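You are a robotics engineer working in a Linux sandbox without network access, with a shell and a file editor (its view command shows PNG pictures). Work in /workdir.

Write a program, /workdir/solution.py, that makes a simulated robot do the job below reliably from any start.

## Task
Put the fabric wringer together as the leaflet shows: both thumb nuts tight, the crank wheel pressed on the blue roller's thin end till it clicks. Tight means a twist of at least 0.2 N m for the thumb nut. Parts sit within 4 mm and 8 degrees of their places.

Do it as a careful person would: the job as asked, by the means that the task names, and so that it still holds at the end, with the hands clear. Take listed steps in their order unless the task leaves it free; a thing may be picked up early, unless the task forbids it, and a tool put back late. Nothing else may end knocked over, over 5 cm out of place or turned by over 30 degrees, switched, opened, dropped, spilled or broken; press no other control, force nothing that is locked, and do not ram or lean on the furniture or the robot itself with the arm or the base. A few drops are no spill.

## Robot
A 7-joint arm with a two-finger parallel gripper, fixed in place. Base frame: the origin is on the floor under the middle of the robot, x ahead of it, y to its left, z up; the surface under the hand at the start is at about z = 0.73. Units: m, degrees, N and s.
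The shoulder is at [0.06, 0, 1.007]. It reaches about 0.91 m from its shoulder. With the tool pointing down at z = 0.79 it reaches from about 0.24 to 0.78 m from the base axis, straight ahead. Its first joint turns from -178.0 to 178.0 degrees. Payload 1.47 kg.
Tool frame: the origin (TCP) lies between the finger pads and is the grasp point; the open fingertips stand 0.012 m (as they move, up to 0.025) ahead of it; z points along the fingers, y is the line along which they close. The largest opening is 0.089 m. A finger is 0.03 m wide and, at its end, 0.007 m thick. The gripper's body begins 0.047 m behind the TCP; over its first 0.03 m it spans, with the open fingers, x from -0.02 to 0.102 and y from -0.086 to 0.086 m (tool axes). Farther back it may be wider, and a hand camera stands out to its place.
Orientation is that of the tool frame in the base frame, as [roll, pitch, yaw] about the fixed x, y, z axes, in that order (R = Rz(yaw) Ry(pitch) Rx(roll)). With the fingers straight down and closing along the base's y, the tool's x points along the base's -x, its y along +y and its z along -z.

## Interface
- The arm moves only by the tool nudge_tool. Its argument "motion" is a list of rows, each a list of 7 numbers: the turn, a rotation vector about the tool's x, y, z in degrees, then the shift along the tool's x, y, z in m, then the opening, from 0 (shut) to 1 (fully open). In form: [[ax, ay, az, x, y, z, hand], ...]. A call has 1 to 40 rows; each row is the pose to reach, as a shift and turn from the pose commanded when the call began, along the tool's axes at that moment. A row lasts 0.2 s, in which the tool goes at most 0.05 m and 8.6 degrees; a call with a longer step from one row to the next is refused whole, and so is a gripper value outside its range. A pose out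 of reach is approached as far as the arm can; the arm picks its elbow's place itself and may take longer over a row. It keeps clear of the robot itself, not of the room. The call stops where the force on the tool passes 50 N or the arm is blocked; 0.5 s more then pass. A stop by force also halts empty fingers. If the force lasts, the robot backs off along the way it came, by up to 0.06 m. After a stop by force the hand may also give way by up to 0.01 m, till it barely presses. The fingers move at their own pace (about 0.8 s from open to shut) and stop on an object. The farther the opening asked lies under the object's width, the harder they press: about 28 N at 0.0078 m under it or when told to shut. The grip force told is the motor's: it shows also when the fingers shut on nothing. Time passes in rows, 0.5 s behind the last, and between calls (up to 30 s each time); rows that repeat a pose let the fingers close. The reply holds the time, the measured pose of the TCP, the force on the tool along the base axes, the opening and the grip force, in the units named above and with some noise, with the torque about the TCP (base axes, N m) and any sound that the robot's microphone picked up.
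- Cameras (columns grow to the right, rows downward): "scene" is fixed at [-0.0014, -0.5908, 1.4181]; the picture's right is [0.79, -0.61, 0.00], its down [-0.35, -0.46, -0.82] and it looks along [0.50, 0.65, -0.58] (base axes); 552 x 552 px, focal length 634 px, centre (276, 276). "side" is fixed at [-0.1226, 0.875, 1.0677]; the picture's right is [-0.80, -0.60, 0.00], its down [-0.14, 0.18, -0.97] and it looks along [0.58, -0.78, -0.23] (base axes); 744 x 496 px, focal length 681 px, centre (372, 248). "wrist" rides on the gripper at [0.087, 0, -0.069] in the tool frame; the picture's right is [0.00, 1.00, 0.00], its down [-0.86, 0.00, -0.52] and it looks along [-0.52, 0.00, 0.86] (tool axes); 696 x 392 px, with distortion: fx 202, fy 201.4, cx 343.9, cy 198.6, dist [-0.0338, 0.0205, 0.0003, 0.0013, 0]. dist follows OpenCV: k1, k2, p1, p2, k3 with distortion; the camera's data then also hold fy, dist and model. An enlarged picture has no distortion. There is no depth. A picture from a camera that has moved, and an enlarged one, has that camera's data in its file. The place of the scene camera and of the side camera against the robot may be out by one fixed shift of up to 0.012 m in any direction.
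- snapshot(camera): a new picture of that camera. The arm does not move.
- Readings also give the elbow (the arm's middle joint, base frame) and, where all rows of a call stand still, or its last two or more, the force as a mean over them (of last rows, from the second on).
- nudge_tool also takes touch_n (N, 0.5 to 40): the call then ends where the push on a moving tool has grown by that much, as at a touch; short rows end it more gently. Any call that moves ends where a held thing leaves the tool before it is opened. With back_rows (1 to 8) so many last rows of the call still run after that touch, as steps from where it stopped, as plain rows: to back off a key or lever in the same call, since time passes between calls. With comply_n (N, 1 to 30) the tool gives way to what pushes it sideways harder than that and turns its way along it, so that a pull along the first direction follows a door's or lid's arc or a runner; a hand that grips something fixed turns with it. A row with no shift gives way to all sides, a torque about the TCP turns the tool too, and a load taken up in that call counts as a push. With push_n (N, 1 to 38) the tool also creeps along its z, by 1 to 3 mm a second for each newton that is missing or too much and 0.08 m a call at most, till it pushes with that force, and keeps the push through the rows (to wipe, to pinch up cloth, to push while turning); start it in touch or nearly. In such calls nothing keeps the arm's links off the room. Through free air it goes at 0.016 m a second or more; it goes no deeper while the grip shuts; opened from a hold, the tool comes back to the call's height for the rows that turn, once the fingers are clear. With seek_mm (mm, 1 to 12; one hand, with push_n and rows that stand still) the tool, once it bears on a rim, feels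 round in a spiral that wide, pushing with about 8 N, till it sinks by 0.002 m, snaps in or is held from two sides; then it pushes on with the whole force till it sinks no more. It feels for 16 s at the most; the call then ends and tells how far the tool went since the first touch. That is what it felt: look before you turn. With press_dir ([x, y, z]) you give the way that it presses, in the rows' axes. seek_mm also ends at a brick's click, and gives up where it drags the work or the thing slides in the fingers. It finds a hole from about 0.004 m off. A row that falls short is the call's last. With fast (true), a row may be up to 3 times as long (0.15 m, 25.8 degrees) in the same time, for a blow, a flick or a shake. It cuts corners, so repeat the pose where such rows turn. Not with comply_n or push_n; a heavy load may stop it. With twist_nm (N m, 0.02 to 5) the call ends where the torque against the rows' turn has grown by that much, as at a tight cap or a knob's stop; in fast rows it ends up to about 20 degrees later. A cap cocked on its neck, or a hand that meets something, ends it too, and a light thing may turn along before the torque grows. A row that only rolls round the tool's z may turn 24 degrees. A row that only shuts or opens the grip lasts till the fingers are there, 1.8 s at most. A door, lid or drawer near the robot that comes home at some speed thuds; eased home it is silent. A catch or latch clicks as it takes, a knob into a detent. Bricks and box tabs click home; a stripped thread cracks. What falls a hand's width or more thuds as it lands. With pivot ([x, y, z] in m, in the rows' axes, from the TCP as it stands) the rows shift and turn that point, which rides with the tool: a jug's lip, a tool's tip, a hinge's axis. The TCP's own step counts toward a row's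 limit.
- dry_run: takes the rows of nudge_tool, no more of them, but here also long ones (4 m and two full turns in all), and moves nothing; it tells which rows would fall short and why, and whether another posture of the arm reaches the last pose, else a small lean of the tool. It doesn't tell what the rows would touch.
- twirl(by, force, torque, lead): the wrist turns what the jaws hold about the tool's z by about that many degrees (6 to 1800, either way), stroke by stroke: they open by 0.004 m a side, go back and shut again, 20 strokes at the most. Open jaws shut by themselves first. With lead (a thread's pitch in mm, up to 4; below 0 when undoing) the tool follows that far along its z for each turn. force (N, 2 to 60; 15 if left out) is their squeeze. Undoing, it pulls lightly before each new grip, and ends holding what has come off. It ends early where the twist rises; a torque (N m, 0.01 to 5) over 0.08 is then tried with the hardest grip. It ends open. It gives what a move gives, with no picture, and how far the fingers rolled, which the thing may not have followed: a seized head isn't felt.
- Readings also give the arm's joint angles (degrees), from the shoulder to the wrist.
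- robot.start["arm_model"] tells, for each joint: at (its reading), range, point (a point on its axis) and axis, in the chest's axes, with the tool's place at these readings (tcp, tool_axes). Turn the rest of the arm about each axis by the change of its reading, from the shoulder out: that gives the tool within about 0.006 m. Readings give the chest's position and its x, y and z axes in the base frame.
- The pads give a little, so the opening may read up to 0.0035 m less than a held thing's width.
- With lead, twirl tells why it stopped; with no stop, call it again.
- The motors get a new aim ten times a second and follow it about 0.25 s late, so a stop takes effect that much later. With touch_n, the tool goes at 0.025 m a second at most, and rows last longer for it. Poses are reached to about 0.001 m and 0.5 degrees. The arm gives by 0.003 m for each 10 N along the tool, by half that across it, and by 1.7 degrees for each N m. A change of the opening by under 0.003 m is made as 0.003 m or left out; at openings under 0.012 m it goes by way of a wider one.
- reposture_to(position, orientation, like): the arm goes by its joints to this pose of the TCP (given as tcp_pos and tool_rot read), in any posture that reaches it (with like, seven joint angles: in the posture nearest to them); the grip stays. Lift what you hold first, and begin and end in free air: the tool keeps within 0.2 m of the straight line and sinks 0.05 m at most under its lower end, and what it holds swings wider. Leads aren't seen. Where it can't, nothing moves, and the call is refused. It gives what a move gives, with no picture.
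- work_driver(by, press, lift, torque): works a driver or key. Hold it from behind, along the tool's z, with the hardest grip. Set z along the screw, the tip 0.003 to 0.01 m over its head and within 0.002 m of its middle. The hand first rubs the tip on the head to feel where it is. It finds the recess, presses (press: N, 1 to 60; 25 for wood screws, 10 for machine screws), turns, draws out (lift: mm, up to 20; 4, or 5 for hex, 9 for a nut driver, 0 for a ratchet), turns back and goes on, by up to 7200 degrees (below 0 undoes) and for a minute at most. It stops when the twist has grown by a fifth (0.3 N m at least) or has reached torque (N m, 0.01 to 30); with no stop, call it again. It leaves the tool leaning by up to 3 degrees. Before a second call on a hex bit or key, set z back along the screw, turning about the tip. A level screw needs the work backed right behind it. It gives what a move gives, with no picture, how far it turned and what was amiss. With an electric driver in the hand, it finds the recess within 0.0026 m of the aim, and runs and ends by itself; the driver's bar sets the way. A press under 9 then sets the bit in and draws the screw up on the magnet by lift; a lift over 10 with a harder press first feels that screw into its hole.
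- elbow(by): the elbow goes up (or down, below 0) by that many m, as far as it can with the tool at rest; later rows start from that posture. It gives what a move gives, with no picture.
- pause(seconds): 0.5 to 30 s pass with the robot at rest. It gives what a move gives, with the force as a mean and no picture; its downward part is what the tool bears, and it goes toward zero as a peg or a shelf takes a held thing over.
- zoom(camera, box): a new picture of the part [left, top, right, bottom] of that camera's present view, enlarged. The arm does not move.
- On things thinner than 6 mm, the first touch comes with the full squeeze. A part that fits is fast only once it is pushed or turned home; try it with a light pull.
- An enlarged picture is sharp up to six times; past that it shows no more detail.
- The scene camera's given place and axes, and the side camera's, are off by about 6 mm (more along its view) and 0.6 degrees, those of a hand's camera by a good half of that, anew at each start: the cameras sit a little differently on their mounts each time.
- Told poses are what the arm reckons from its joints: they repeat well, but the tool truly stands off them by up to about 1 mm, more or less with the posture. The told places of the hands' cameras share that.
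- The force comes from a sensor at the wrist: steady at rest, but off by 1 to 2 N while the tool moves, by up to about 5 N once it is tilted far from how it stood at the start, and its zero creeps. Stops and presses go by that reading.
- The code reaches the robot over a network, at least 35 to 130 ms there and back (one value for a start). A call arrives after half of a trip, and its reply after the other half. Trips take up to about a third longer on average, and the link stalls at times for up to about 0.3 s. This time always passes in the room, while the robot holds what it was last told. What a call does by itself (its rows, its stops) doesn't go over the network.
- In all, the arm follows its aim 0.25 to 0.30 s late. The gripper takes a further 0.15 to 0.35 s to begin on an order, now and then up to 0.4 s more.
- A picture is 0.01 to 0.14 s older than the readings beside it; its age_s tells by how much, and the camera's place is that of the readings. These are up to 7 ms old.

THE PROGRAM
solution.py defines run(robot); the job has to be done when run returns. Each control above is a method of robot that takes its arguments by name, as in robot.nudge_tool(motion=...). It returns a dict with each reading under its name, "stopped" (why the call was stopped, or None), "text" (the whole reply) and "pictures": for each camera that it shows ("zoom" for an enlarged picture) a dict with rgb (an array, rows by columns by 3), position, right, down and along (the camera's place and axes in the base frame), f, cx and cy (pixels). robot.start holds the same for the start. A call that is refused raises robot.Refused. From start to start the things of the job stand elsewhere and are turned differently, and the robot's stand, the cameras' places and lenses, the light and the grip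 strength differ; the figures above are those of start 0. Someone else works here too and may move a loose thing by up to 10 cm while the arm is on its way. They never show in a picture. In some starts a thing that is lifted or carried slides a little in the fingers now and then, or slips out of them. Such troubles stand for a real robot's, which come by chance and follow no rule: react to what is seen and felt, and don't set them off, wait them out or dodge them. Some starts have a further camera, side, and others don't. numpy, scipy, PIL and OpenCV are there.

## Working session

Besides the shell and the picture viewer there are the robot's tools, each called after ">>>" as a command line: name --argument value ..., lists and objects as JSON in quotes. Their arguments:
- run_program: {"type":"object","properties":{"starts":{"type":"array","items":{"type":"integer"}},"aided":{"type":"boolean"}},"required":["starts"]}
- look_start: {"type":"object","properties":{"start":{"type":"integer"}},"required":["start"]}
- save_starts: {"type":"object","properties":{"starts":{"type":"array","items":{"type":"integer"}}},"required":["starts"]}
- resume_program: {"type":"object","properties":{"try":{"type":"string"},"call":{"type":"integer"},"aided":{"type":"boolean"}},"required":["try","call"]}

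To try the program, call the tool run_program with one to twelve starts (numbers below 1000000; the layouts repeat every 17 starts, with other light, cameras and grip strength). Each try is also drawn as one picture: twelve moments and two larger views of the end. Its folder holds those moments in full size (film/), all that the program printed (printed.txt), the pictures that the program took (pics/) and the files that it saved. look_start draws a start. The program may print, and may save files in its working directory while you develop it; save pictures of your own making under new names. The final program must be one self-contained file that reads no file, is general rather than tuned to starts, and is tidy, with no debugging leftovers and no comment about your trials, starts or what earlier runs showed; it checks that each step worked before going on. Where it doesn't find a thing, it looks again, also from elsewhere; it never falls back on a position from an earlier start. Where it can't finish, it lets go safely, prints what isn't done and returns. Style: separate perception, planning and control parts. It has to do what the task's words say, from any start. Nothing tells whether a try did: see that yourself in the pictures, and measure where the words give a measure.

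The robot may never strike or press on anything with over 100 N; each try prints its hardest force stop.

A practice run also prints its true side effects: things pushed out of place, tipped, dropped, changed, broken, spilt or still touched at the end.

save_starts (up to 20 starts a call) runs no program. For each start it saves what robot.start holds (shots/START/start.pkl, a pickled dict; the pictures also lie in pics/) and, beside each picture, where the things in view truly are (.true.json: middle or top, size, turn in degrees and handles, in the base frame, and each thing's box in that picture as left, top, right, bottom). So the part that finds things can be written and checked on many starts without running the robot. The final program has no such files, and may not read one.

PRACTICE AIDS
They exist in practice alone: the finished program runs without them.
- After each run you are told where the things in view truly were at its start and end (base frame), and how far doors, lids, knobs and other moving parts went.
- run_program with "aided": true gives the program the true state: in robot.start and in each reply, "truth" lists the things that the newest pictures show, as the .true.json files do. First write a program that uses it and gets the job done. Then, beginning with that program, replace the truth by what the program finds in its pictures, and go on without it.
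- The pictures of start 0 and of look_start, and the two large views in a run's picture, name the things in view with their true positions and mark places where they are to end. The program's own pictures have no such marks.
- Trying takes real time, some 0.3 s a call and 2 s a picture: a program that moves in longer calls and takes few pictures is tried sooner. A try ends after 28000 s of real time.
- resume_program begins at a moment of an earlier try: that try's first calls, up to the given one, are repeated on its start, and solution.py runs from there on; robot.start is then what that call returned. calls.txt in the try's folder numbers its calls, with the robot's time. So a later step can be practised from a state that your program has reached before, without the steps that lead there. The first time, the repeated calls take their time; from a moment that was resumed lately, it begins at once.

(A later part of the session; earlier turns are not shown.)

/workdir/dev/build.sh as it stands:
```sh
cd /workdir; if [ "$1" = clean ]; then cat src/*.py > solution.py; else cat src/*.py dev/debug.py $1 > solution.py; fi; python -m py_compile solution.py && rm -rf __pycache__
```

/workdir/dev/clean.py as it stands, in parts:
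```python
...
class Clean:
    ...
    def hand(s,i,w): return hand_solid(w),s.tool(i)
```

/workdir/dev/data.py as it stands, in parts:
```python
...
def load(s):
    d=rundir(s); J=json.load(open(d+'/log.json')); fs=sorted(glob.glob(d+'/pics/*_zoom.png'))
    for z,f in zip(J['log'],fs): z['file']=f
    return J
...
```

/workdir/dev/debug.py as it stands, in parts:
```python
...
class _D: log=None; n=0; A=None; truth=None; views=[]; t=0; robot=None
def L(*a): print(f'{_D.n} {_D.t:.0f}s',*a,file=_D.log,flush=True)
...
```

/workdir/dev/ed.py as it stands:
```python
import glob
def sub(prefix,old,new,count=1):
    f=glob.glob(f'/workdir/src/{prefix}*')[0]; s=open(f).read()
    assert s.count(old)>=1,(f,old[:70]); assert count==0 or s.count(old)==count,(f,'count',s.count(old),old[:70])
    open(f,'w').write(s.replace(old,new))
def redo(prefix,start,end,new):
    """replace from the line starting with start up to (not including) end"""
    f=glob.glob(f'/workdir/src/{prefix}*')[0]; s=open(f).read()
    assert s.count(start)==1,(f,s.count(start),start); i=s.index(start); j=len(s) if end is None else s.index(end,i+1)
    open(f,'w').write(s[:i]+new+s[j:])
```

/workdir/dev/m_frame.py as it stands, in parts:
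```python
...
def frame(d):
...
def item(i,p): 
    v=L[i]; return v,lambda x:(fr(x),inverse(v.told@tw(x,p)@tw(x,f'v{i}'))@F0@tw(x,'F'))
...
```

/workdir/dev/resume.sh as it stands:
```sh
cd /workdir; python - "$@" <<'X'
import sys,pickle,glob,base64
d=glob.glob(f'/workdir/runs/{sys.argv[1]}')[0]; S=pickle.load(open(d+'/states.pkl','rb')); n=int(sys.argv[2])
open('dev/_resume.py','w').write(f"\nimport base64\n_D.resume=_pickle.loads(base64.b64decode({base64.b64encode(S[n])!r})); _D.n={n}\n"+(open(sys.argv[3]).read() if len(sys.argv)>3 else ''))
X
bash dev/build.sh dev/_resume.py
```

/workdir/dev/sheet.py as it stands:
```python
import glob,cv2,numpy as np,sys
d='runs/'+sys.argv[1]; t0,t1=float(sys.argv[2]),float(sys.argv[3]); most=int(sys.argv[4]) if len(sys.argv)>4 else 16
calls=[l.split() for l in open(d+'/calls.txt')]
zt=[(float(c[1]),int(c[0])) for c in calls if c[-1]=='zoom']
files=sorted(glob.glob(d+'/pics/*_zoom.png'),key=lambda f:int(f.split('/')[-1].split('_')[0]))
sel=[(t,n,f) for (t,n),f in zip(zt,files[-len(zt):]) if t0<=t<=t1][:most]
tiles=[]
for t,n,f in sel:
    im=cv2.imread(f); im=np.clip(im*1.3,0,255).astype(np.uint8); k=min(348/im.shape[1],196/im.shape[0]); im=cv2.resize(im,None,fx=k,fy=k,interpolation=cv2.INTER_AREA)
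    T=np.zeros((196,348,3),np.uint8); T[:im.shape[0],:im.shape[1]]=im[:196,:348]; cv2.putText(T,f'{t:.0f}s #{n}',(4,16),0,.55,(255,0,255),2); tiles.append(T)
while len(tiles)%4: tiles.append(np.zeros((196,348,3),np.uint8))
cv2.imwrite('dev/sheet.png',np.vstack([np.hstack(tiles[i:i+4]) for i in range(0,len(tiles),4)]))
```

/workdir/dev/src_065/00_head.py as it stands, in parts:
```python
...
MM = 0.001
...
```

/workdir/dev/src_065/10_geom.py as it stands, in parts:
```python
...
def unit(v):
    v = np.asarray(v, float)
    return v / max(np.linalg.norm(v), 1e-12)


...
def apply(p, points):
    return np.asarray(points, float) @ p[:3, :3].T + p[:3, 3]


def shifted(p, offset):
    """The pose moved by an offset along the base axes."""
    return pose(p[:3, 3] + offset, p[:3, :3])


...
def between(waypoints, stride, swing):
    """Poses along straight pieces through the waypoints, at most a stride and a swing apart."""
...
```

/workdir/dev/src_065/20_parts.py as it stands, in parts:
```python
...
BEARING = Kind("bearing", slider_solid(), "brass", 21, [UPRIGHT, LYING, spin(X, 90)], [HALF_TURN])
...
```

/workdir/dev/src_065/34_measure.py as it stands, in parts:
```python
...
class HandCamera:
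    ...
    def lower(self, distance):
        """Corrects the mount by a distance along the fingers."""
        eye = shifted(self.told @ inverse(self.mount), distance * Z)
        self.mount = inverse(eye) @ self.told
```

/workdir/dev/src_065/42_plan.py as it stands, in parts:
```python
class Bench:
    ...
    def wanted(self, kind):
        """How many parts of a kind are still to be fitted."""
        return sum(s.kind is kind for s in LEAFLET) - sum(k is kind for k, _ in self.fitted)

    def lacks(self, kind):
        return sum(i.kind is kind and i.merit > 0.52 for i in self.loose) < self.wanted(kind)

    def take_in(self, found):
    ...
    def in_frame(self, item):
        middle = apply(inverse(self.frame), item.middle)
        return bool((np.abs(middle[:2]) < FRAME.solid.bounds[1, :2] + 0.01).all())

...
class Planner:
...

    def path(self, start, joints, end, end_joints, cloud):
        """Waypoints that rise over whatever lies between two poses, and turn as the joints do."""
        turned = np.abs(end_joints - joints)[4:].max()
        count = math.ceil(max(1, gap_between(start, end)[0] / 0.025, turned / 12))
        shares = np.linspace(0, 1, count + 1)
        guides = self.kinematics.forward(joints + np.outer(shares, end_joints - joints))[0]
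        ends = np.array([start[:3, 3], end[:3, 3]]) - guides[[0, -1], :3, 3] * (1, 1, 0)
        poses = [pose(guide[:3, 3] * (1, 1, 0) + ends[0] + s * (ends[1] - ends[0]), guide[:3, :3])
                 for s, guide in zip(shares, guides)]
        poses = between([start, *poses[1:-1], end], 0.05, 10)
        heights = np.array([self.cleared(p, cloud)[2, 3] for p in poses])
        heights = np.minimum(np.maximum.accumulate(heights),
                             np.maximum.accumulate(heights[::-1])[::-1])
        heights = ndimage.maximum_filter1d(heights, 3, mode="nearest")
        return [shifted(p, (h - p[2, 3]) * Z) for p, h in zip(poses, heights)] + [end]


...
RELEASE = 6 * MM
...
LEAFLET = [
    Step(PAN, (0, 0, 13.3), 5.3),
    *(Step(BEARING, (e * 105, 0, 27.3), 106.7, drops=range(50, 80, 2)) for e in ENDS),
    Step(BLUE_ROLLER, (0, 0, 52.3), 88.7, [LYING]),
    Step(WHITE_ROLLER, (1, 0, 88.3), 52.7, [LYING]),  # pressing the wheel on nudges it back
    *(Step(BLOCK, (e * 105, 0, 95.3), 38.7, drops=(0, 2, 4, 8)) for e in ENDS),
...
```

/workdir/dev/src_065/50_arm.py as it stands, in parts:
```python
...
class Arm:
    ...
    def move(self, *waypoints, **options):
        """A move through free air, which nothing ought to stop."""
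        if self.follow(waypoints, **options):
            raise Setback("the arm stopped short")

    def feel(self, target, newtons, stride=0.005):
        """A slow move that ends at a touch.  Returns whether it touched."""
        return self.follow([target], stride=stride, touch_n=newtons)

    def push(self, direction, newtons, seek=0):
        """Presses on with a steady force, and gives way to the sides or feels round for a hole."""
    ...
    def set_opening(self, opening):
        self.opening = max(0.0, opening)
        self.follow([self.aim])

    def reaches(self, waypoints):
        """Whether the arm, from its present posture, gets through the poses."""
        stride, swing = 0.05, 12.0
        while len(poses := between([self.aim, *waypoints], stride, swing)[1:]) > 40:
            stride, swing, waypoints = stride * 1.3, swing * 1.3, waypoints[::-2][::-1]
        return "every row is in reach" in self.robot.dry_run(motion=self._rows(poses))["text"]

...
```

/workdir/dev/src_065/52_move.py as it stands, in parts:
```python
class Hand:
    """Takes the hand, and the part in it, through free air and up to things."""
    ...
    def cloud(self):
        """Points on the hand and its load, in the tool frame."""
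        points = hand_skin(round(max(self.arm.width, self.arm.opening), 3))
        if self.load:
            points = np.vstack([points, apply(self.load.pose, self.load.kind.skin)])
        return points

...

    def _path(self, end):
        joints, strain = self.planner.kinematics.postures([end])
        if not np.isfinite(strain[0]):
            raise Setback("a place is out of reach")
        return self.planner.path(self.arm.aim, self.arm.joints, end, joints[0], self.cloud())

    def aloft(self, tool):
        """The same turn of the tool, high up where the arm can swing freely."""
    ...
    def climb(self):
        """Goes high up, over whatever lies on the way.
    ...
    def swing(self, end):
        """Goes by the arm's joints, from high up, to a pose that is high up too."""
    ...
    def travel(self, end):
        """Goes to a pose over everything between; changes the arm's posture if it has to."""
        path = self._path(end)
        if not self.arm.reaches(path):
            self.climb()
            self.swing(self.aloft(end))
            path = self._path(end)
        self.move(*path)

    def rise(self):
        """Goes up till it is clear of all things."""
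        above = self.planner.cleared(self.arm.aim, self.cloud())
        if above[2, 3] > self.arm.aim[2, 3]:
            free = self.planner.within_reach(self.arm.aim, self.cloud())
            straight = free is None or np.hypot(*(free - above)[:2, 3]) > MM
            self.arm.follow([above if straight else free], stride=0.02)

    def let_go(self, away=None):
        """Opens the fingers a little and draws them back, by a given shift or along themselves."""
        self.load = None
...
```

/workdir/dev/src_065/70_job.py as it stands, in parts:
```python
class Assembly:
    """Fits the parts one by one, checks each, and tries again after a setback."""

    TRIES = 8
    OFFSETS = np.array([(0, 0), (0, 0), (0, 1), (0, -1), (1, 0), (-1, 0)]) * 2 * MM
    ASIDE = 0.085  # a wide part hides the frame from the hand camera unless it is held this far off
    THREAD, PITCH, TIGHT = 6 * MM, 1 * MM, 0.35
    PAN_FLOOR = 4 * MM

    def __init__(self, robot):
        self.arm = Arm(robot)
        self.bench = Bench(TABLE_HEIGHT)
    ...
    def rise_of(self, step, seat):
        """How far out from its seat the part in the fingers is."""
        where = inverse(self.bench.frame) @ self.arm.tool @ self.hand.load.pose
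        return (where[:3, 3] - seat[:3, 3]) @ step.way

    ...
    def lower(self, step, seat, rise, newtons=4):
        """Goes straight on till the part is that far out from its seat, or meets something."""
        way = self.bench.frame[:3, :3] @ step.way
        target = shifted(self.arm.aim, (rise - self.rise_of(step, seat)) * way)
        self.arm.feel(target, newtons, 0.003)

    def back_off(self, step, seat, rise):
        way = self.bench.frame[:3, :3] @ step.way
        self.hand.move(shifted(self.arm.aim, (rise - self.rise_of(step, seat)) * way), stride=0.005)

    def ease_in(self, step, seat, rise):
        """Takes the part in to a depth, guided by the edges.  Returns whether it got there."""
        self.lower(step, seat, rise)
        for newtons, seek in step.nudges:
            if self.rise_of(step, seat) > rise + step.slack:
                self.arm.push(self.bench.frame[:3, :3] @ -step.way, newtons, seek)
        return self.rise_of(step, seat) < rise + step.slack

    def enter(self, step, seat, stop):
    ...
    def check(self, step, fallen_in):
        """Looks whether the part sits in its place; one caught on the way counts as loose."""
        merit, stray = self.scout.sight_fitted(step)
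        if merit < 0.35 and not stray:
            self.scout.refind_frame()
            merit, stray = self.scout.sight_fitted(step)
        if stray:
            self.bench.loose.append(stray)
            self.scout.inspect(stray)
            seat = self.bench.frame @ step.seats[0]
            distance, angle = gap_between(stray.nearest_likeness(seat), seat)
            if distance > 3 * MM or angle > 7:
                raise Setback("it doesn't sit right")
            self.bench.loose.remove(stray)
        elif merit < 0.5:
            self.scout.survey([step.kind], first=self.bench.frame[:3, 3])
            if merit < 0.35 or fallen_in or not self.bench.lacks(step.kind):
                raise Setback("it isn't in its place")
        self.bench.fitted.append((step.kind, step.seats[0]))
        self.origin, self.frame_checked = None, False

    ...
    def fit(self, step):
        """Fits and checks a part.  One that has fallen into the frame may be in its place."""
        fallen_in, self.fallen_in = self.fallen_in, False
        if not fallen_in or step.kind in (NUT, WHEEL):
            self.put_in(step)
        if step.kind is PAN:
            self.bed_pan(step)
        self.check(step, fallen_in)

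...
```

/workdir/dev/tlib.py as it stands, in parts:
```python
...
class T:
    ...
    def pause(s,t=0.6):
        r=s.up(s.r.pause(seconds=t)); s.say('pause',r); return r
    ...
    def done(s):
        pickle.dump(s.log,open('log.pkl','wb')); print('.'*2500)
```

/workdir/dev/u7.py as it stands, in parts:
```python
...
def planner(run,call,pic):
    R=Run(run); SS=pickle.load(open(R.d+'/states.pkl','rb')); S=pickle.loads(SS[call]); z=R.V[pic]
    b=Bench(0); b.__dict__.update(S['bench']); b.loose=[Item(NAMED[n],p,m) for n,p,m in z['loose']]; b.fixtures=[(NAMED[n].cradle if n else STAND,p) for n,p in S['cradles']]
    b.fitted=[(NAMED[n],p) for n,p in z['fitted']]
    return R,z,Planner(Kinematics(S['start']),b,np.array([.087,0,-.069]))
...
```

```bash
cd /workdir && cat > dev/e2.py <<'EOF'
from ed import *
sub('52','''        """Goes to a pose over everything between; changes the arm's posture if it has to."""
        path = self._path(end)
        if not self.arm.reaches(path):
            self.climb()
            self.swing(self.aloft(end))
            path = self._path(end)
        self.move(*path)

    def rise(self):
        """Goes up till it is clear of all things."""
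''','''        """Goes to a pose over everything between; changes the arm's posture if it has to.

        With a load, which had better not go high up, it tries ways nearer the robot first.
        """
        for inward in (0, 0.04, 0.08, 0.12) if self.load else (0,):
            if self.arm.reaches(path := self._path(end, inward)):
                break
        else:
            self.climb()
            self.swing(self.aloft(end))
            path = self._path(end)
        self.move(*path)

    def rise(self):
        """Goes up till it is clear of all things.  Fingers that have lost their part open first."""
        if not self.load and self.arm.opening == 0 and self.arm.width > 3 * MM:
            self.arm.set_opening(self.arm.width + RELEASE)
''')
sub('52','''    def _path(self, end):''','''    def _path(self, end, inward=0.0):''')
sub('52','''        return self.planner.path(self.arm.aim, self.arm.joints, end, joints[0], self.cloud())
''','''        start, cloud = self.arm.aim, self.cloud()
        return self.planner.path(start, self.arm.joints, end, joints[0], cloud, inward)
''')
sub('42','''    def path(self, start, joints, end, end_joints, cloud):
        """Waypoints that rise over whatever lies between two poses, and turn as the joints do."""
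''','''    def path(self, start, joints, end, end_joints, cloud, inward=0.0):
        """Waypoints that rise over whatever lies between two poses, and turn as the joints do.

        inward: how far the path bends toward the robot.
        """
''')
sub('42','''        poses = between([start, *poses[1:-1], end], 0.05, 10)
''','''        poses = [shifted(p, -inward * math.sin(math.pi * s) ** 0.5 * unit(p[:3, 3] * (1, 1, 0)))
                 for s, p in zip(shares[1:-1], poses[1:-1])]
        poses = between([start, *poses, end], 0.05, 10)
''')
sub('70','''        self.lower(step, seat, rise)
        for newtons, seek in step.nudges:
            if self.rise_of(step, seat) > rise + step.slack:
                self.arm.push(self.bench.frame[:3, :3] @ -step.way, newtons, seek)
        return''','''        self.lower(step, seat, rise)
        for newtons, seek in step.nudges:
            if self.rise_of(step, seat) > rise + step.slack:
                self.arm.push(self.bench.frame[:3, :3] @ -step.way, newtons, seek)
                self.mind_grip(step)
        return''')
sub('70','''        self.arm.feel(target, newtons, 0.003)

''','''        self.arm.feel(target, newtons, 0.003)
        self.mind_grip(step)

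    def mind_grip(self, step):
        """Notices that the part has gone, even if the fingers have shut on the frame instead."""
        if self.arm.width < step.kind.across - 5 * MM:
            raise Dropped

''')
sub('70','''        if merit < 0.35 and not stray:''','''        if merit < 0.35 or stray:''')
sub('70','''        """Fits and checks a part.  One that has fallen into the frame may be in its place."""
        fallen_in, self.fallen_in = self.fallen_in, False
''','''        """Fits and checks a part.  One that fell into the frame or is lost may be in its place."""
        lost = self.attempt == 5 and not self.hand.load and self.bench.lacks(step.kind, beside=True)
        fallen_in, self.fallen_in = self.fallen_in or lost, False
''')
sub('42','''    def lacks(self, kind):
        return sum(i.kind is kind and i.merit > 0.52 for i in self.loose) < self.wanted(kind)
''','''    def lacks(self, kind, beside=False):
        """Whether fewer parts of a kind are known than wanted: anywhere, or beside the frame."""
        known = [item for item in self.loose if item.kind is kind and item.merit > 0.52]
        return sum(not (beside and self.in_frame(item)) for item in known) < self.wanted(kind)
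''')
sub('70','TRIES = 8','TRIES = 9')
EOF
cd dev && python3 e2.py && cd .. && cat > dev/x_9.py <<'EOF'
_fit2=Assembly.fit
def _f(s,st):
    if LEAFLET.index(st)<3: _fit2(s,st)
Assembly.fit=_f
_lower=Assembly.lower; _D.done=set()
def _l(s,st,seat,rise,newtons=4):
    i=LEAFLET.index(st)
    if st.kind is BEARING and i not in _D.done and rise<0.085:
        _D.done.add(i); _lower(s,st,seat,0.092 if i==1 else 0.075); s.arm.set_opening(.03); s.arm.robot.pause(seconds=1); s.arm.set_opening(0); L('LOST',s.arm.width*1e3)
    _lower(s,st,seat,rise,newtons)
Assembly.lower=_l
EOF
grep -n "STEP crank" runs/039_start80/log.txt runs/055_start114/log.txt runs/046_start114/log.txt 2>/dev/null; bash dev/build.sh dev/x_9.py
```

```text
runs/039_start80/log.txt:243:449 1037s STEP crank wheel 1
```

>>> run_program --starts '[162]' --aided true

```text
start 162: the program ran to its end; ended at 237 s after 152 calls; force stops 0; side effects: none; picture: runs/069_start162/film.png
truly, at the start (base frame, m): wringer frame middle [0.421, 0.355, 0.819], turned -44.0 degrees; drip pan middle [0.615, 0.082, 0.747], turned -44.0 degrees; blue drive roller middle [0.202, 0.553, 0.764], turned -134.0 degrees; white roller middle [0.245, 0.612, 0.764], turned -134.0 degrees; top bar middle [0.125, 0.489, 0.745], turned -44.0 degrees; brass bearing middle [0.425, 0.19, 0.748], turned 28.0 degrees; pressure block middle [0.486, 0.204, 0.752], turned -31.0 degrees; red spring middle [0.309, 0.314, 0.749], turned 108.0 degrees; guide rod middle [0.653, 0.163, 0.757], turned 46.0 degrees; brass bearing middle [0.265, 0.232, 0.748], turned -44.0 degrees; pressure block middle [0.292, 0.168, 0.752], turned 25.0 degrees; red spring middle [0.324, 0.141, 0.749], turned -152.0 degrees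; guide rod middle [0.687, 0.198, 0.757], turned 46.0 degrees; thumb nut middle [0.464, 0.096, 0.746], turned -44.0 degrees; thumb nut middle [0.509, 0.053, 0.746], turned -44.0 degrees; crank wheel middle [0.574, -0.018, 0.767], turned -44.0 degrees
truly, at the end (base frame, m): wringer frame middle [0.421, 0.355, 0.819], turned -44.0 degrees; drip pan middle [0.421, 0.354, 0.76], turned -45.0 degrees; blue drive roller middle [0.202, 0.553, 0.764], turned -134.0 degrees; white roller middle [0.245, 0.612, 0.764], turned -134.0 degrees; top bar middle [0.125, 0.489, 0.745], turned -44.0 degrees; brass bearing middle [0.496, 0.282, 0.775], turned -45.0 degrees; pressure block middle [0.486, 0.204, 0.752], turned -31.0 degrees; red spring middle [0.309, 0.314, 0.749], turned 108.0 degrees; guide rod middle [0.653, 0.164, 0.757], turned 46.0 degrees; brass bearing middle [0.345, 0.429, 0.775], turned -45.0 degrees; pressure block middle [0.292, 0.169, 0.752], turned 25.0 degrees; red spring middle [0.324, 0.141, 0.749], turned -152.0 degrees; guide rod middle [0.687, 0.198, 0.757], turned 46.0 degrees; thumb nut middle [0.464, 0.096, 0.746], turned -44.0 degrees; thumb nut middle [0.509, 0.053, 0.746], turned -44.0 degrees; crank wheel middle [0.574, -0.018, 0.767], turned -44.0 degrees
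bearing: it has slid in the fingers
bearing: the part left the fingers
bearing: the part left the fingers
Not fitted: blue roller, white roller, pressure block, pressure block, spring, spring, top bar, thumb nut, thumb nut, guide rod, guide rod, crank wheel
real 194 cpu 35
```

```bash
cd /workdir && grep -E -A4 "LOST" $(ls -d runs/*_start162 | tail -1)/log.txt | cut -c1-170; grep -E "fitted|STEP" $(ls -d runs/*_start162 | tail -1)/log.txt | cut -c1-150
```

```text
109 181s LOST 14.1
110 182s   feel True from [ 0.3  0.2 -0.1] at [105.3  -5.5 149.4] off [ 0.3  0.2 42. ] F [-0.3 -0.3  1.3] T [-41.  37.  -8.] w 0.0141
110 182s SETBACK the part left the fingers ['_f', '_skip', 'fit', 'put_in', 'enter', '<genexpr>', 'ease_in', '_l', 'lower', 'mind_grip']
112 185s STEP bearing 3
115 188s   frame pic23 0.88 0.45 [ 0.3 -0.4  0.1][ 0.  0. -0.]
--
144 226s LOST 14.1
145 227s   feel True from [-0.5  0.1 -0.2] at [-104.9    5.1  132. ] off [-0.5  0.1 24.6] F [ 0.3 -0.3  0.4] T [-11.  11. -15.] w 0.0141
145 227s SETBACK the part left the fingers ['_f', '_skip', 'fit', 'put_in', 'enter', '<genexpr>', 'ease_in', '_l', 'lower', 'mind_grip']
147 230s STEP bearing 2
150 232s   frame pic29 0.87 0.37 [0.4 0.2 0.5][0. 0. 0.]
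28 53s STEP drip pan 1
59 108s  fitted drip pan 0.86 None pic12:0.86/0.73 true[ 1.1 -0.3 -0.2] tilt0
59 108s STEP bearing 1
84 148s STEP bearing 2
112 185s STEP bearing 3
115 188s  fitted bearing 0.92 None pic23:0.92/0.83 true[ 0.8  1.1 -0.5] tilt0
115 188s STEP bearing 1
147 230s STEP bearing 2
150 232s  fitted bearing 0.94 None pic29:0.94/0.83 true[-0.4  1.1 -0.7] tilt0
```

```bash
cd /workdir && cat > dev/x_10.py <<'EOF'
_mv=Hand.move
def _m(s,*w,**k):
    if s.load and len(w)>5: L('  carry',[tuple((apply(p@s.load.pose,s.load.kind.solid.middle)*1e3-(0,0,739)).round().astype(int).tolist()) for p in w[::max(1,len(w)//8)]])
    _mv(s,*w,**k)
Hand.move=_m
EOF
bash dev/resume.sh 039_start80 449 dev/x_10.py
```

```text
(no output)
```

>>> resume_program --try "039_start80" --call 449 --aided true

```text
start 80: the program ran to its end; ended at 1171 s after 70 calls; force stops 0; side effects: none; picture: runs/070_start80/film.png
truly, at the start (base frame, m): wringer frame middle [0.494, 0.342, 0.819], turned 41.0 degrees; drip pan middle [0.628, 0.119, 0.747], turned -45.0 degrees; blue drive roller middle [0.221, 0.596, 0.764], turned -135.0 degrees; white roller middle [0.265, 0.654, 0.764], turned -135.0 degrees; top bar middle [0.144, 0.532, 0.745], turned -45.0 degrees; brass bearing middle [0.269, 0.371, 0.748], turned -42.0 degrees; pressure block middle [0.363, 0.419, 0.752], turned -179.0 degrees; red spring middle [0.377, 0.185, 0.749], turned -125.0 degrees; guide rod middle [0.667, 0.2, 0.757], turned 45.0 degrees; brass bearing middle [0.332, 0.344, 0.748], turned 23.0 degrees; pressure block middle [0.294, 0.404, 0.752], turned 28.0 degrees; red spring middle [0.521, 0.231, 0.749], turned 146.0 degrees; guide rod middle [0.701, 0.234, 0.757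], turned 45.0 degrees; thumb nut middle [0.237, 0.308, 0.746], turned 175.0 degrees; thumb nut middle [0.521, 0.091, 0.746], turned -45.0 degrees; crank wheel middle [0.585, 0.02, 0.767], turned -45.0 degrees
truly, at the end (base frame, m): wringer frame middle [0.466, 0.318, 0.819], turned 42.0 degrees; drip pan middle [0.464, 0.318, 0.76], turned 42.0 degrees; blue drive roller middle [0.473, 0.323, 0.791], turned -48.0 degrees; white roller middle [0.463, 0.317, 0.827], turned 132.0 degrees; top bar middle [0.466, 0.319, 0.879], turned -138.0 degrees; brass bearing middle [0.544, 0.388, 0.775], turned -138.0 degrees; pressure block middle [0.544, 0.388, 0.847], turned 42.0 degrees; red spring middle [0.388, 0.247, 0.863], turned 173.0 degrees; guide rod middle [0.436, 0.352, 0.809], turned -48.0 degrees; brass bearing middle [0.387, 0.247, 0.775], turned 42.0 degrees; pressure block middle [0.388, 0.247, 0.848], turned -138.0 degrees; guide rod middle [0.497, 0.284, 0.809], turned 132.0 degrees; thumb nut middle [0.399, 0.235, 0.892], turned 136.0 degrees; thumb nut middle [0.532, 0.401, 0.892], turned -48.0 degrees; crank wheel middle [0.576, 0.416, 0.791], turned 132.0 degrees; beige work board middle [0.405, 0.363, 0.734], turned -45.0 degrees
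The wringer is assembled.
real 249 cpu 19
```

```bash
cd /workdir && grep -E "STEP|SETB|dry|carry|repos|pick|turned|fitted" $(ls -d runs/*_start80 | tail -1)/log.txt | cut -c1-260
```

```text
450 0s STEP crank wheel 1
469 1081s  turned [ 7.9 -0.  -2. ][ 0.   0.  -1.2] true[ 1.5  0.5 -0.4] tilt0
475 1091s  pick crank wheel cost 1.2 tilt 45 52 drop 0 open 72 [ 10.  47.  15.  77. -41.  94. -36.]
483 1101s   dry would fall short: row 18, 19, 20, 21, 22, 23, 24 (row 18: the arm is stretched; short by 0.029 m and 5.0 degrees; another posture of the arm reaches the last po
484 1101s   carry [(584, 17, 64), (565, 75, 107), (552, 136, 177), (533, 198, 200), (504, 261, 201), (466, 323, 203), (416, 384, 210), (357, 443, 197)]
499 1133s  fitted crank wheel 0.86 None pic7:0.86/0.44 true[-6.6 10.3  0.4] tilt90
517 1167s  turned [-2.6  1.2 -2.2][0.  0.  0.6] true[ 1.1  0.3 -0.2] tilt0
```

```bash
cd /workdir && bash dev/build.sh clean && awk 'length>100' solution.py | wc -l && md5sum solution.py && cp solution.py dev/solution_071.py && rm -rf dev/src_071 && cp -r src dev/src_071
```

```text
0
cd0eb72e26217490214898bc5579ff1d  solution.py
```

>>> run_program --starts '[177,178,179,180,181,182,183,184,185,186]'

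```text
start 177: the program ran to its end; ended at 1330 s after 637 calls; force stops 0; side effects: none; picture: runs/071_start177/film.png
truly, at the start (base frame, m): wringer frame middle [0.403, -0.302, 0.819], turned -136.0 degrees; drip pan middle [0.124, -0.489, 0.747], turned -136.0 degrees; blue drive roller middle [0.608, -0.09, 0.764], turned 134.0 degrees; white roller middle [0.665, -0.134, 0.764], turned 134.0 degrees; top bar middle [0.545, -0.011, 0.745], turned -136.0 degrees; brass bearing middle [0.172, -0.23, 0.748], turned 180.0 degrees; pressure block middle [0.317, -0.249, 0.752], turned -104.0 degrees; red spring middle [0.351, -0.012, 0.737], turned -136.0 degrees; guide rod middle [0.205, -0.529, 0.757], turned -46.0 degrees; brass bearing middle [0.275, -0.295, 0.748], turned 144.0 degrees; pressure block middle [0.227, -0.181, 0.752], turned 41.0 degrees; red spring middle [0.385, -0.172, 0.749], turned 128.0 degrees; guide rod middle [0.239, -0.564, 0.757], turned -46.0 degrees; thumb nut middle [0.23, -0.356, 0.746], turned 83.0 degrees; thumb nut middle [0.261, -0.134, 0.746], turned -102.0 degrees; crank wheel middle [0.026, -0.445, 0.767], turned -136.0 degrees
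truly, at the end (base frame, m): wringer frame middle [0.403, -0.302, 0.819], turned -136.0 degrees; drip pan middle [0.403, -0.303, 0.76], turned 44.0 degrees; blue drive roller middle [0.396, -0.308, 0.791], turned 134.0 degrees; white roller middle [0.403, -0.302, 0.827], turned 134.0 degrees; top bar middle [0.403, -0.303, 0.879], turned -136.0 degrees; brass bearing middle [0.327, -0.375, 0.775], turned -136.0 degrees; pressure block middle [0.328, -0.375, 0.847], turned 44.0 degrees; red spring middle [0.479, -0.229, 0.862], turned -97.0 degrees; guide rod middle [0.434, -0.334, 0.809], turned 134.0 degrees; brass bearing middle [0.479, -0.229, 0.775], turned 44.0 degrees; pressure block middle [0.479, -0.229, 0.847], turned 44.0 degrees; red spring middle [0.327, -0.375, 0.862], turned 68.0 degrees; guide rod middle [0.371, -0.269, 0.809], turned -46.0 degrees; thumb nut middle [0.34, -0.388, 0.892], turned 164.0 degrees; thumb nut middle [0.466, -0.216, 0.892], turned -110.0 degrees; crank wheel middle [0.296, -0.404, 0.791], turned -46.0 degrees
bearing: it has slid in the fingers
pressure block: it isn't where it was seen
The wringer is assembled.

start 178: the program ran to its end; ended at 1357 s after 686 calls; force stops 0; side effects: none; picture: runs/071_start178/film.png
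truly, at the start (base frame, m): wringer frame middle [0.421, 0.482, 0.819], turned -41.0 degrees; drip pan middle [0.628, 0.189, 0.747], turned -45.0 degrees; blue drive roller middle [0.221, 0.667, 0.764], turned -135.0 degrees; white roller middle [0.265, 0.725, 0.764], turned -135.0 degrees; top bar middle [0.144, 0.603, 0.745], turned -45.0 degrees; brass bearing middle [0.327, 0.286, 0.748], turned -39.0 degrees; pressure block middle [0.224, 0.387, 0.752], turned -175.0 degrees; red spring middle [0.445, 0.274, 0.749], turned -83.0 degrees; guide rod middle [0.667, 0.271, 0.757], turned 45.0 degrees; brass bearing middle [0.279, 0.425, 0.748], turned -78.0 degrees; pressure block middle [0.288, 0.325, 0.752], turned 17.0 degrees; red spring middle [0.327, 0.407, 0.749], turned -102.0 degrees; guide rod middle [0.701, 0.305, 0.757], turned 45.0 degrees; thumb nut middle [0.371, 0.257, 0.746], turned -5.0 degrees; thumb nut middle [0.492, 0.303, 0.746], turned -126.0 degrees; crank wheel middle [0.585, 0.091, 0.767], turned -45.0 degrees
truly, at the end (base frame, m): wringer frame middle [0.421, 0.483, 0.819], turned -41.0 degrees; drip pan middle [0.422, 0.482, 0.76], turned 140.0 degrees; blue drive roller middle [0.412, 0.491, 0.791], turned 49.0 degrees; white roller middle [0.42, 0.482, 0.827], turned -131.0 degrees; top bar middle [0.421, 0.484, 0.879], turned -41.0 degrees; brass bearing middle [0.341, 0.551, 0.775], turned -41.0 degrees; pressure block middle [0.5, 0.414, 0.847], turned 139.0 degrees; red spring middle [0.501, 0.415, 0.862], turned -78.0 degrees; guide rod middle [0.452, 0.517, 0.809], turned -131.0 degrees; brass bearing middle [0.5, 0.414, 0.775], turned -41.0 degrees; pressure block middle [0.341, 0.551, 0.847], turned -41.0 degrees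; red spring middle [0.341, 0.552, 0.862], turned -55.0 degrees; guide rod middle [0.391, 0.448, 0.809], turned 49.0 degrees; thumb nut middle [0.512, 0.428, 0.892], turned -19.0 degrees; thumb nut middle [0.33, 0.538, 0.892], turned -145.0 degrees; crank wheel middle [0.589, 0.096, 0.767], turned -44.0 degrees
crank wheel: it doesn't click
crank wheel: it doesn't click
crank wheel: it doesn't click
crank wheel: it doesn't click
crank wheel: it doesn't click
crank wheel: it doesn't click
crank wheel: it doesn't click
crank wheel: it doesn't click
crank wheel: it doesn't click
Not fitted: crank wheel

start 179: the program ran to its end; ended at 1110 s after 492 calls; force stops 0; side effects: none; picture: runs/071_start179/film.png
truly, at the start (base frame, m): wringer frame middle [0.421, 0.355, 0.819], turned -44.0 degrees; drip pan middle [0.615, 0.082, 0.747], turned -44.0 degrees; blue drive roller middle [0.202, 0.553, 0.764], turned -134.0 degrees; white roller middle [0.245, 0.612, 0.764], turned -134.0 degrees; top bar middle [0.125, 0.489, 0.745], turned -44.0 degrees; brass bearing middle [0.425, 0.19, 0.748], turned 28.0 degrees; pressure block middle [0.486, 0.204, 0.752], turned -31.0 degrees; red spring middle [0.309, 0.314, 0.749], turned 108.0 degrees; guide rod middle [0.653, 0.163, 0.757], turned 46.0 degrees; brass bearing middle [0.265, 0.232, 0.748], turned -44.0 degrees; pressure block middle [0.292, 0.168, 0.752], turned 25.0 degrees; red spring middle [0.324, 0.141, 0.749], turned -152.0 degrees; guide rod middle [0.687, 0.198, 0.757], turned 46.0 degrees; thumb nut middle [0.464, 0.096, 0.746], turned -44.0 degrees; thumb nut middle [0.509, 0.053, 0.746], turned -44.0 degrees; crank wheel middle [0.574, -0.018, 0.767], turned -44.0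 degrees
truly, at the end (base frame, m): wringer frame middle [0.421, 0.355, 0.819], turned -44.0 degrees; drip pan middle [0.422, 0.355, 0.76], turned -44.0 degrees; blue drive roller middle [0.427, 0.348, 0.791], turned -134.0 degrees; white roller middle [0.421, 0.355, 0.827], turned 45.0 degrees; top bar middle [0.421, 0.355, 0.879], turned 136.0 degrees; brass bearing middle [0.344, 0.428, 0.775], turned 136.0 degrees; pressure block middle [0.345, 0.428, 0.847], turned 136.0 degrees; red spring middle [0.495, 0.281, 0.862], turned 40.0 degrees; guide rod middle [0.389, 0.323, 0.809], turned 46.0 degrees; brass bearing middle [0.495, 0.281, 0.775], turned -44.0 degrees; pressure block middle [0.496, 0.282, 0.847], turned -44.0 degrees; red spring middle [0.345, 0.427, 0.862], turned -149.0 degrees; guide rod middle [0.453, 0.387, 0.809], turned -134.0 degrees; thumb nut middle [0.508, 0.294, 0.892], turned -40.0 degrees; thumb nut middle [0.333, 0.415, 0.892], turned -47.0 degrees; crank wheel middle [0.527, 0.251, 0.791], turned 46.0 degrees
The wringer is assembled.

start 180: the program ran to its end; ended at 1234 s after 561 calls; force stops 0; side effects: none; picture: runs/071_start180/film.png
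truly, at the start (base frame, m): wringer frame middle [0.477, 0.431, 0.819], turned -45.0 degrees; drip pan middle [0.666, 0.155, 0.747], turned -45.0 degrees; blue drive roller middle [0.262, 0.634, 0.764], turned -135.0 degrees; white roller middle [0.306, 0.692, 0.764], turned -135.0 degrees; top bar middle [0.184, 0.571, 0.745], turned -45.0 degrees; brass bearing middle [0.345, 0.434, 0.748], turned -169.0 degrees; pressure block middle [0.307, 0.472, 0.752], turned 139.0 degrees; red spring middle [0.415, 0.336, 0.749], turned 64.0 degrees; guide rod middle [0.706, 0.236, 0.757], turned 45.0 degrees; brass bearing middle [0.435, 0.162, 0.748], turned -165.0 degrees; pressure block middle [0.349, 0.267, 0.752], turned -176.0 degrees; red spring middle [0.305, 0.326, 0.749], turned -7.0 degrees; guide rod middle [0.74, 0.269, 0.757], turned 45.0 degrees; thumb nut middle [0.377, 0.374, 0.746], turned 179.0 degrees; thumb nut middle [0.559, 0.128, 0.746], turned -45.0 degrees; crank wheel middle [0.623, 0.056, 0.767], turned -45.0 degrees
truly, at the end (base frame, m): wringer frame middle [0.477, 0.432, 0.819], turned -45.0 degrees; drip pan middle [0.476, 0.432, 0.76], turned 134.0 degrees; blue drive roller middle [0.483, 0.425, 0.791], turned -135.0 degrees; white roller middle [0.477, 0.432, 0.827], turned -135.0 degrees; top bar middle [0.478, 0.432, 0.879], turned -45.0 degrees; brass bearing middle [0.403, 0.507, 0.775], turned -45.0 degrees; pressure block middle [0.55, 0.357, 0.847], turned 135.0 degrees; red spring middle [0.402, 0.506, 0.862], turned 23.0 degrees; guide rod middle [0.508, 0.464, 0.809], turned 45.0 degrees; brass bearing middle [0.551, 0.358, 0.775], turned 135.0 degrees; pressure block middle [0.403, 0.506, 0.847], turned 135.0 degrees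; red spring middle [0.55, 0.357, 0.862], turned -9.0 degrees; guide rod middle [0.445, 0.399, 0.809], turned 44.0 degrees; thumb nut middle [0.391, 0.494, 0.892], turned 91.0 degrees; thumb nut middle [0.563, 0.369, 0.892], turned -36.0 degrees; crank wheel middle [0.581, 0.326, 0.791], turned -135.0 degrees
pressure block: the part left the fingers
thumb nut: it has slid in the fingers
The wringer is assembled.

start 181: the program ran to its end; ended at 1447 s after 687 calls; force stops 0; side effects: none; picture: runs/071_start181/film.png
truly, at the start (base frame, m): wringer frame middle [0.638, 0.02, 0.819], turned -90.0 degrees; drip pan middle [0.578, -0.31, 0.747], turned -90.0 degrees; blue drive roller middle [0.628, 0.315, 0.764], turned 180.0 degrees; white roller middle [0.7, 0.325, 0.764], turned -180.0 degrees; top bar middle [0.528, 0.325, 0.745], turned -90.0 degrees; brass bearing middle [0.44, 0.068, 0.748], turned 88.0 degrees; pressure block middle [0.608, -0.131, 0.752], turned -12.0 degrees; red spring middle [0.436, -0.01, 0.749], turned -144.0 degrees; guide rod middle [0.663, -0.28, 0.757], turned 0.0 degrees; brass bearing middle [0.537, 0.134, 0.748], turned -62.0 degrees; pressure block middle [0.433, 0.108, 0.752], turned -115.0 degrees; red spring middle [0.571, -0.131, 0.749], turned -44.0 degrees; guide rod middle [0.711, -0.28, 0.757], turned 0.0 degrees; thumb nut middle [0.49, 0.043, 0.746], turned -27.0 degrees; thumb nut middle [0.417, -0.133, 0.746], turned 31.0 degrees; crank wheel middle [0.478, -0.35, 0.767], turned -90.0 degrees
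truly, at the end (base frame, m): wringer frame middle [0.638, 0.02, 0.819], turned -90.0 degrees; drip pan middle [0.638, 0.021, 0.76], turned 90.0 degrees; blue drive roller middle [0.638, 0.011, 0.791], turned 180.0 degrees; white roller middle [0.639, 0.02, 0.827], turned 180.0 degrees; top bar middle [0.638, 0.02, 0.879], turned -90.0 degrees; brass bearing middle [0.638, 0.126, 0.775], turned 90.0 degrees; pressure block middle [0.638, 0.125, 0.847], turned 90.0 degrees; red spring middle [0.638, -0.085, 0.862], turned -137.0 degrees; guide rod middle [0.683, 0.02, 0.809], turned 0.0 degrees; brass bearing middle [0.639, -0.085, 0.775], turned -91.0 degrees; pressure block middle [0.638, -0.085, 0.847], turned -90.0 degrees; red spring middle [0.637, 0.126, 0.862], turned 53.0 degrees; guide rod middle [0.593, 0.021, 0.809], turned 0.0 degrees; thumb nut middle [0.621, 0.125, 0.892], turned -80.0 degrees; thumb nut middle [0.655, -0.085, 0.892], turned 28.0 degrees; crank wheel middle [0.637, -0.128, 0.791], turned 0.0 degrees
bearing: it has slid in the fingers
bearing: it has slid in the fingers
bearing: the part left the fingers
bearing: the part left the fingers
top bar: the part left the fingers
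top bar: the part left the fingers
The wringer is assembled.

start 182: the program ran to its end; ended at 1185 s after 519 calls; force stops 0; side effects: none; picture: runs/071_start182/film.png
truly, at the start (base frame, m): wringer frame middle [0.494, 0.342, 0.819], turned 41.0 degrees; drip pan middle [0.628, 0.119, 0.747], turned -45.0 degrees; blue drive roller middle [0.221, 0.596, 0.764], turned -135.0 degrees; white roller middle [0.265, 0.654, 0.764], turned -135.0 degrees; top bar middle [0.144, 0.532, 0.745], turned -45.0 degrees; brass bearing middle [0.269, 0.371, 0.748], turned -42.0 degrees; pressure block middle [0.363, 0.419, 0.752], turned -179.0 degrees; red spring middle [0.377, 0.185, 0.749], turned -125.0 degrees; guide rod middle [0.667, 0.2, 0.757], turned 45.0 degrees; brass bearing middle [0.332, 0.344, 0.748], turned 23.0 degrees; pressure block middle [0.294, 0.404, 0.752], turned 28.0 degrees; red spring middle [0.521, 0.231, 0.749], turned 146.0 degrees; guide rod middle [0.701, 0.234, 0.757], turned 45.0 degrees; thumb nut middle [0.237, 0.308, 0.746], turned 175.0 degrees; thumb nut middle [0.521, 0.091, 0.746], turned -45.0 degrees; crank wheel middle [0.585, 0.02, 0.767], turned -45.0 degrees
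truly, at the end (base frame, m): wringer frame middle [0.47, 0.318, 0.819], turned 46.0 degrees; drip pan middle [0.47, 0.318, 0.76], turned 46.0 degrees; blue drive roller middle [0.477, 0.324, 0.791], turned -44.0 degrees; white roller middle [0.468, 0.318, 0.827], turned 135.0 degrees; top bar middle [0.469, 0.318, 0.879], turned -135.0 degrees; brass bearing middle [0.543, 0.392, 0.775], turned -135.0 degrees; pressure block middle [0.543, 0.392, 0.847], turned 45.0 degrees; red spring middle [0.397, 0.242, 0.862], turned 177.0 degrees; guide rod middle [0.438, 0.35, 0.809], turned -44.0 degrees; brass bearing middle [0.396, 0.242, 0.775], turned 45.0 degrees; pressure block middle [0.396, 0.242, 0.847], turned -135.0 degrees; red spring middle [0.544, 0.392, 0.862], turned 68.0 degrees; guide rod middle [0.503, 0.286, 0.809], turned 136.0 degrees; thumb nut middle [0.409, 0.23, 0.892], turned 140.0 degrees; thumb nut middle [0.531, 0.405, 0.892], turned -40.0 degrees; crank wheel middle [0.574, 0.424, 0.791], turned -44.0 degrees
The wringer is assembled.

start 183: the program ran to its end; ended at 1223 s after 559 calls; force stops 0; side effects: none; picture: runs/071_start183/film.png
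truly, at the start (base frame, m): wringer frame middle [0.438, 0.408, 0.819], turned -46.0 degrees; drip pan middle [0.626, 0.13, 0.747], turned -46.0 degrees; blue drive roller middle [0.225, 0.612, 0.764], turned -136.0 degrees; white roller middle [0.269, 0.669, 0.764], turned -136.0 degrees; top bar middle [0.146, 0.549, 0.745], turned -46.0 degrees; brass bearing middle [0.489, 0.233, 0.748], turned 63.0 degrees; pressure block middle [0.253, 0.378, 0.752], turned 126.0 degrees; red spring middle [0.302, 0.23, 0.749], turned 148.0 degrees; guide rod middle [0.666, 0.211, 0.757], turned 44.0 degrees; brass bearing middle [0.261, 0.295, 0.748], turned 93.0 degrees; pressure block middle [0.324, 0.344, 0.752], turned -77.0 degrees; red spring middle [0.422, 0.255, 0.749], turned -41.0 degrees; guide rod middle [0.7, 0.245, 0.757], turned 44.0 degrees; thumb nut middle [0.398, 0.322, 0.746], turned 37.0 degrees; thumb nut middle [0.35, 0.183, 0.746], turned 83.0 degrees; crank wheel middle [0.583, 0.032, 0.767], turned -46.0 degrees
truly, at the end (base frame, m): wringer frame middle [0.438, 0.408, 0.819], turned -46.0 degrees; drip pan middle [0.438, 0.409, 0.76], turned 135.0 degrees; blue drive roller middle [0.445, 0.403, 0.791], turned -136.0 degrees; white roller middle [0.437, 0.408, 0.827], turned -136.0 degrees; top bar middle [0.438, 0.409, 0.879], turned -45.0 degrees; brass bearing middle [0.364, 0.483, 0.775], turned 134.0 degrees; pressure block middle [0.512, 0.334, 0.847], turned 134.0 degrees; red spring middle [0.365, 0.484, 0.862], turned 149.0 degrees; guide rod middle [0.47, 0.441, 0.809], turned -136.0 degrees; brass bearing middle [0.512, 0.333, 0.775], turned 134.0 degrees; pressure block middle [0.364, 0.483, 0.847], turned -46.0 degrees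; red spring middle [0.512, 0.334, 0.862], turned 0.0 degrees; guide rod middle [0.407, 0.376, 0.809], turned 44.0 degrees; thumb nut middle [0.352, 0.471, 0.892], turned -158.0 degrees; thumb nut middle [0.524, 0.345, 0.892], turned 74.0 degrees; crank wheel middle [0.543, 0.303, 0.791], turned -136.0 degrees
bearing: it has slid in the fingers
The wringer is assembled.

start 184: the program ran to its end; ended at 1271 s after 577 calls; force stops 0; side effects: none; picture: runs/071_start184/film.png
truly, at the start (base frame, m): wringer frame middle [0.474, 0.442, 0.819], turned -44.0 degrees; drip pan middle [0.668, 0.168, 0.747], turned -44.0 degrees; blue drive roller middle [0.256, 0.641, 0.764], turned -134.0 degrees; white roller middle [0.299, 0.699, 0.764], turned -134.0 degrees; top bar middle [0.179, 0.576, 0.745], turned -44.0 degrees; brass bearing middle [0.239, 0.435, 0.748], turned -81.0 degrees; pressure block middle [0.35, 0.287, 0.752], turned 154.0 degrees; red spring middle [0.547, 0.302, 0.749], turned 76.0 degrees; guide rod middle [0.706, 0.25, 0.757], turned 46.0 degrees; brass bearing middle [0.459, 0.318, 0.748], turned -99.0 degrees; pressure block middle [0.316, 0.44, 0.752], turned -125.0 degrees; red spring middle [0.317, 0.324, 0.749], turned 6.0 degrees; guide rod middle [0.74, 0.284, 0.757], turned 46.0 degrees; thumb nut middle [0.364, 0.216, 0.743], turned 132.0 degrees; thumb nut middle [0.429, 0.178, 0.746], turned 55.0 degrees; crank wheel middle [0.627, 0.069, 0.767], turned -44.0 degrees
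truly, at the end (base frame, m): wringer frame middle [0.474, 0.442, 0.819], turned -44.0 degrees; drip pan middle [0.476, 0.442, 0.76], turned 136.0 degrees; blue drive roller middle [0.481, 0.436, 0.791], turned -134.0 degrees; white roller middle [0.475, 0.442, 0.827], turned -134.0 degrees; top bar middle [0.474, 0.442, 0.879], turned -44.0 degrees; brass bearing middle [0.399, 0.516, 0.775], turned 136.0 degrees; pressure block middle [0.549, 0.368, 0.847], turned 136.0 degrees; red spring middle [0.399, 0.515, 0.862], turned -176.0 degrees; guide rod middle [0.506, 0.473, 0.809], turned 46.0 degrees; brass bearing middle [0.549, 0.369, 0.775], turned -44.0 degrees; pressure block middle [0.398, 0.515, 0.847], turned 136.0 degrees; red spring middle [0.548, 0.368, 0.862], turned 1.0 degrees; guide rod middle [0.442, 0.409, 0.809], turned 46.0 degrees; thumb nut middle [0.387, 0.503, 0.892], turned 176.0 degrees; thumb nut middle [0.562, 0.381, 0.892], turned 44.0 degrees; crank wheel middle [0.58, 0.338, 0.791], turned 46.0 degrees
The wringer is assembled.

start 185: the program ran to its end; ended at 1231 s after 549 calls; force stops 0; side effects: none; picture: runs/071_start185/film.png
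truly, at the start (base frame, m): wringer frame middle [0.402, 0.501, 0.819], turned -45.0 degrees; drip pan middle [0.593, 0.225, 0.747], turned -45.0 degrees; blue drive roller middle [0.186, 0.702, 0.764], turned -135.0 degrees; white roller middle [0.23, 0.76, 0.764], turned -135.0 degrees; top bar middle [0.108, 0.639, 0.745], turned -45.0 degrees; brass bearing middle [0.269, 0.356, 0.748], turned 133.0 degrees; pressure block middle [0.296, 0.32, 0.752], turned 166.0 degrees; red spring middle [0.126, 0.461, 0.749], turned -169.0 degrees; guide rod middle [0.632, 0.306, 0.757], turned 45.0 degrees; brass bearing middle [0.36, 0.26, 0.748], turned -53.0 degrees; pressure block middle [0.269, 0.487, 0.752], turned 128.0 degrees; red spring middle [0.419, 0.319, 0.749], turned 9.0 degrees; guide rod middle [0.665, 0.34, 0.757], turned 45.0 degrees; thumb nut middle [0.313, 0.454, 0.746], turned -58.0 degrees; thumb nut middle [0.486, 0.197, 0.746], turned -45.0 degrees; crank wheel middle [0.55, 0.126, 0.767], turned -45.0 degrees
truly, at the end (base frame, m): wringer frame middle [0.402, 0.501, 0.819], turned -45.0 degrees; drip pan middle [0.402, 0.5, 0.76], turned 135.0 degrees; blue drive roller middle [0.408, 0.494, 0.791], turned -135.0 degrees; white roller middle [0.402, 0.502, 0.827], turned -135.0 degrees; top bar middle [0.402, 0.501, 0.879], turned -45.0 degrees; brass bearing middle [0.327, 0.576, 0.775], turned -44.0 degrees; pressure block middle [0.327, 0.575, 0.847], turned 135.0 degrees; red spring middle [0.327, 0.575, 0.862], turned 150.0 degrees; guide rod middle [0.433, 0.533, 0.809], turned 45.0 degrees; brass bearing middle [0.476, 0.427, 0.775], turned -45.0 degrees; pressure block middle [0.476, 0.427, 0.847], turned -45.0 degrees; red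 spring middle [0.476, 0.427, 0.862], turned 30.0 degrees; guide rod middle [0.369, 0.469, 0.809], turned 45.0 degrees; thumb nut middle [0.315, 0.563, 0.892], turned 139.0 degrees; thumb nut middle [0.488, 0.439, 0.892], turned -37.0 degrees; crank wheel middle [0.506, 0.396, 0.791], turned 45.0 degrees
bearing: the part left the fingers
The wringer is assembled.

start 186: the program ran to its end; ended at 1176 s after 537 calls; force stops 0; side effects: none; picture: runs/071_start186/film.png
truly, at the start (base frame, m): wringer frame middle [0.464, 0.313, 0.819], turned -46.0 degrees; drip pan middle [0.652, 0.035, 0.747], turned -46.0 degrees; blue drive roller middle [0.251, 0.517, 0.764], turned -136.0 degrees; white roller middle [0.295, 0.575, 0.764], turned -136.0 degrees; top bar middle [0.172, 0.455, 0.745], turned -46.0 degrees; brass bearing middle [0.219, 0.264, 0.748], turned 54.0 degrees; pressure block middle [0.421, 0.066, 0.752], turned -129.0 degrees; red spring middle [0.318, 0.312, 0.749], turned -164.0 degrees; guide rod middle [0.692, 0.116, 0.757], turned 44.0 degrees; brass bearing middle [0.379, 0.108, 0.748], turned 56.0 degrees; pressure block middle [0.26, 0.304, 0.752], turned 61.0 degrees; red spring middle [0.462, 0.168, 0.749], turned 22.0 degrees; guide rod middle [0.726, 0.15, 0.757], turned 44.0 degrees; thumb nut middle [0.558, 0.188, 0.746], turned -149.0 degrees; thumb nut middle [0.321, 0.127, 0.742], turned 90.0 degrees; crank wheel middle [0.608, -0.063, 0.767], turned -46.0 degrees
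truly, at the end (base frame, m): wringer frame middle [0.464, 0.313, 0.819], turned -46.0 degrees; drip pan middle [0.464, 0.314, 0.76], turned -45.0 degrees; blue drive roller middle [0.47, 0.307, 0.791], turned -135.0 degrees; white roller middle [0.465, 0.314, 0.827], turned 44.0 degrees; top bar middle [0.464, 0.314, 0.879], turned 134.0 degrees; brass bearing middle [0.39, 0.388, 0.775], turned -46.0 degrees; pressure block middle [0.537, 0.238, 0.847], turned -46.0 degrees; red spring middle [0.39, 0.388, 0.862], turned 154.0 degrees; guide rod middle [0.496, 0.346, 0.809], turned 45.0 degrees; brass bearing middle [0.538, 0.238, 0.775], turned 134.0 degrees; pressure block middle [0.39, 0.388, 0.847], turned 134.0 degrees; red spring middle [0.536, 0.238, 0.862], turned 61.0 degrees; guide rod middle [0.431, 0.282, 0.809], turned 44.0 degrees; thumb nut middle [0.55, 0.25, 0.892], turned -115.0 degrees; thumb nut middle [0.378, 0.376, 0.892], turned -56.0 degrees; crank wheel middle [0.567, 0.207, 0.791], turned 45.0 degrees
The wringer is assembled.
```

```bash
cd /workdir && md5sum solution.py dev/solution_071.py && python3 - <<'EOF'
calls=[l.split() for l in open('runs/071_start178/calls.txt')]
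print([(c[0],c[1]) for c in calls if c[-1]=='zoom' and float(c[1])<300])
EOF
python3 dev/sheet.py 071_start178 195 275 12
```

```text
cd0eb72e26217490214898bc5579ff1d  solution.py
cd0eb72e26217490214898bc5579ff1d  dev/solution_071.py
[('2', '2.9'), ('5', '6.4'), ('8', '11.1'), ('11', '15.2'), ('14', '19.3'), ('22', '40.2'), ('25', '46.8'), ('28', '54.6'), ('31', '66.3'), ('34', '68.5'), ('40', '75.2'), ('45', '84.8'), ('60', '114.2'), ('63', '122.6'), ('66', '124.5'), ('72', '131.3'), ('78', '138.3'), ('80', '140.3'), ('90', '154.5'), ('93', '162.3'), ('96', '164.2'), ('102', '171.1'), ('108', '178.4'), ('110', '180.5'), ('120', '194.6'), ('123', '202.2'), ('126', '204.0'), ('129', '207.1'), ('132', '209.2'), ('138', '216.2'), ('143', '225.3'), ('145', '227.8'), ('156', '248.2'), ('159', '254.5'), ('162', '256.4'), ('168', '263.9'), ('172', '269.9'), ('174', '271.9'), ('185', '288.9'), ('188', '294.8'), ('191', '296.7')]
```

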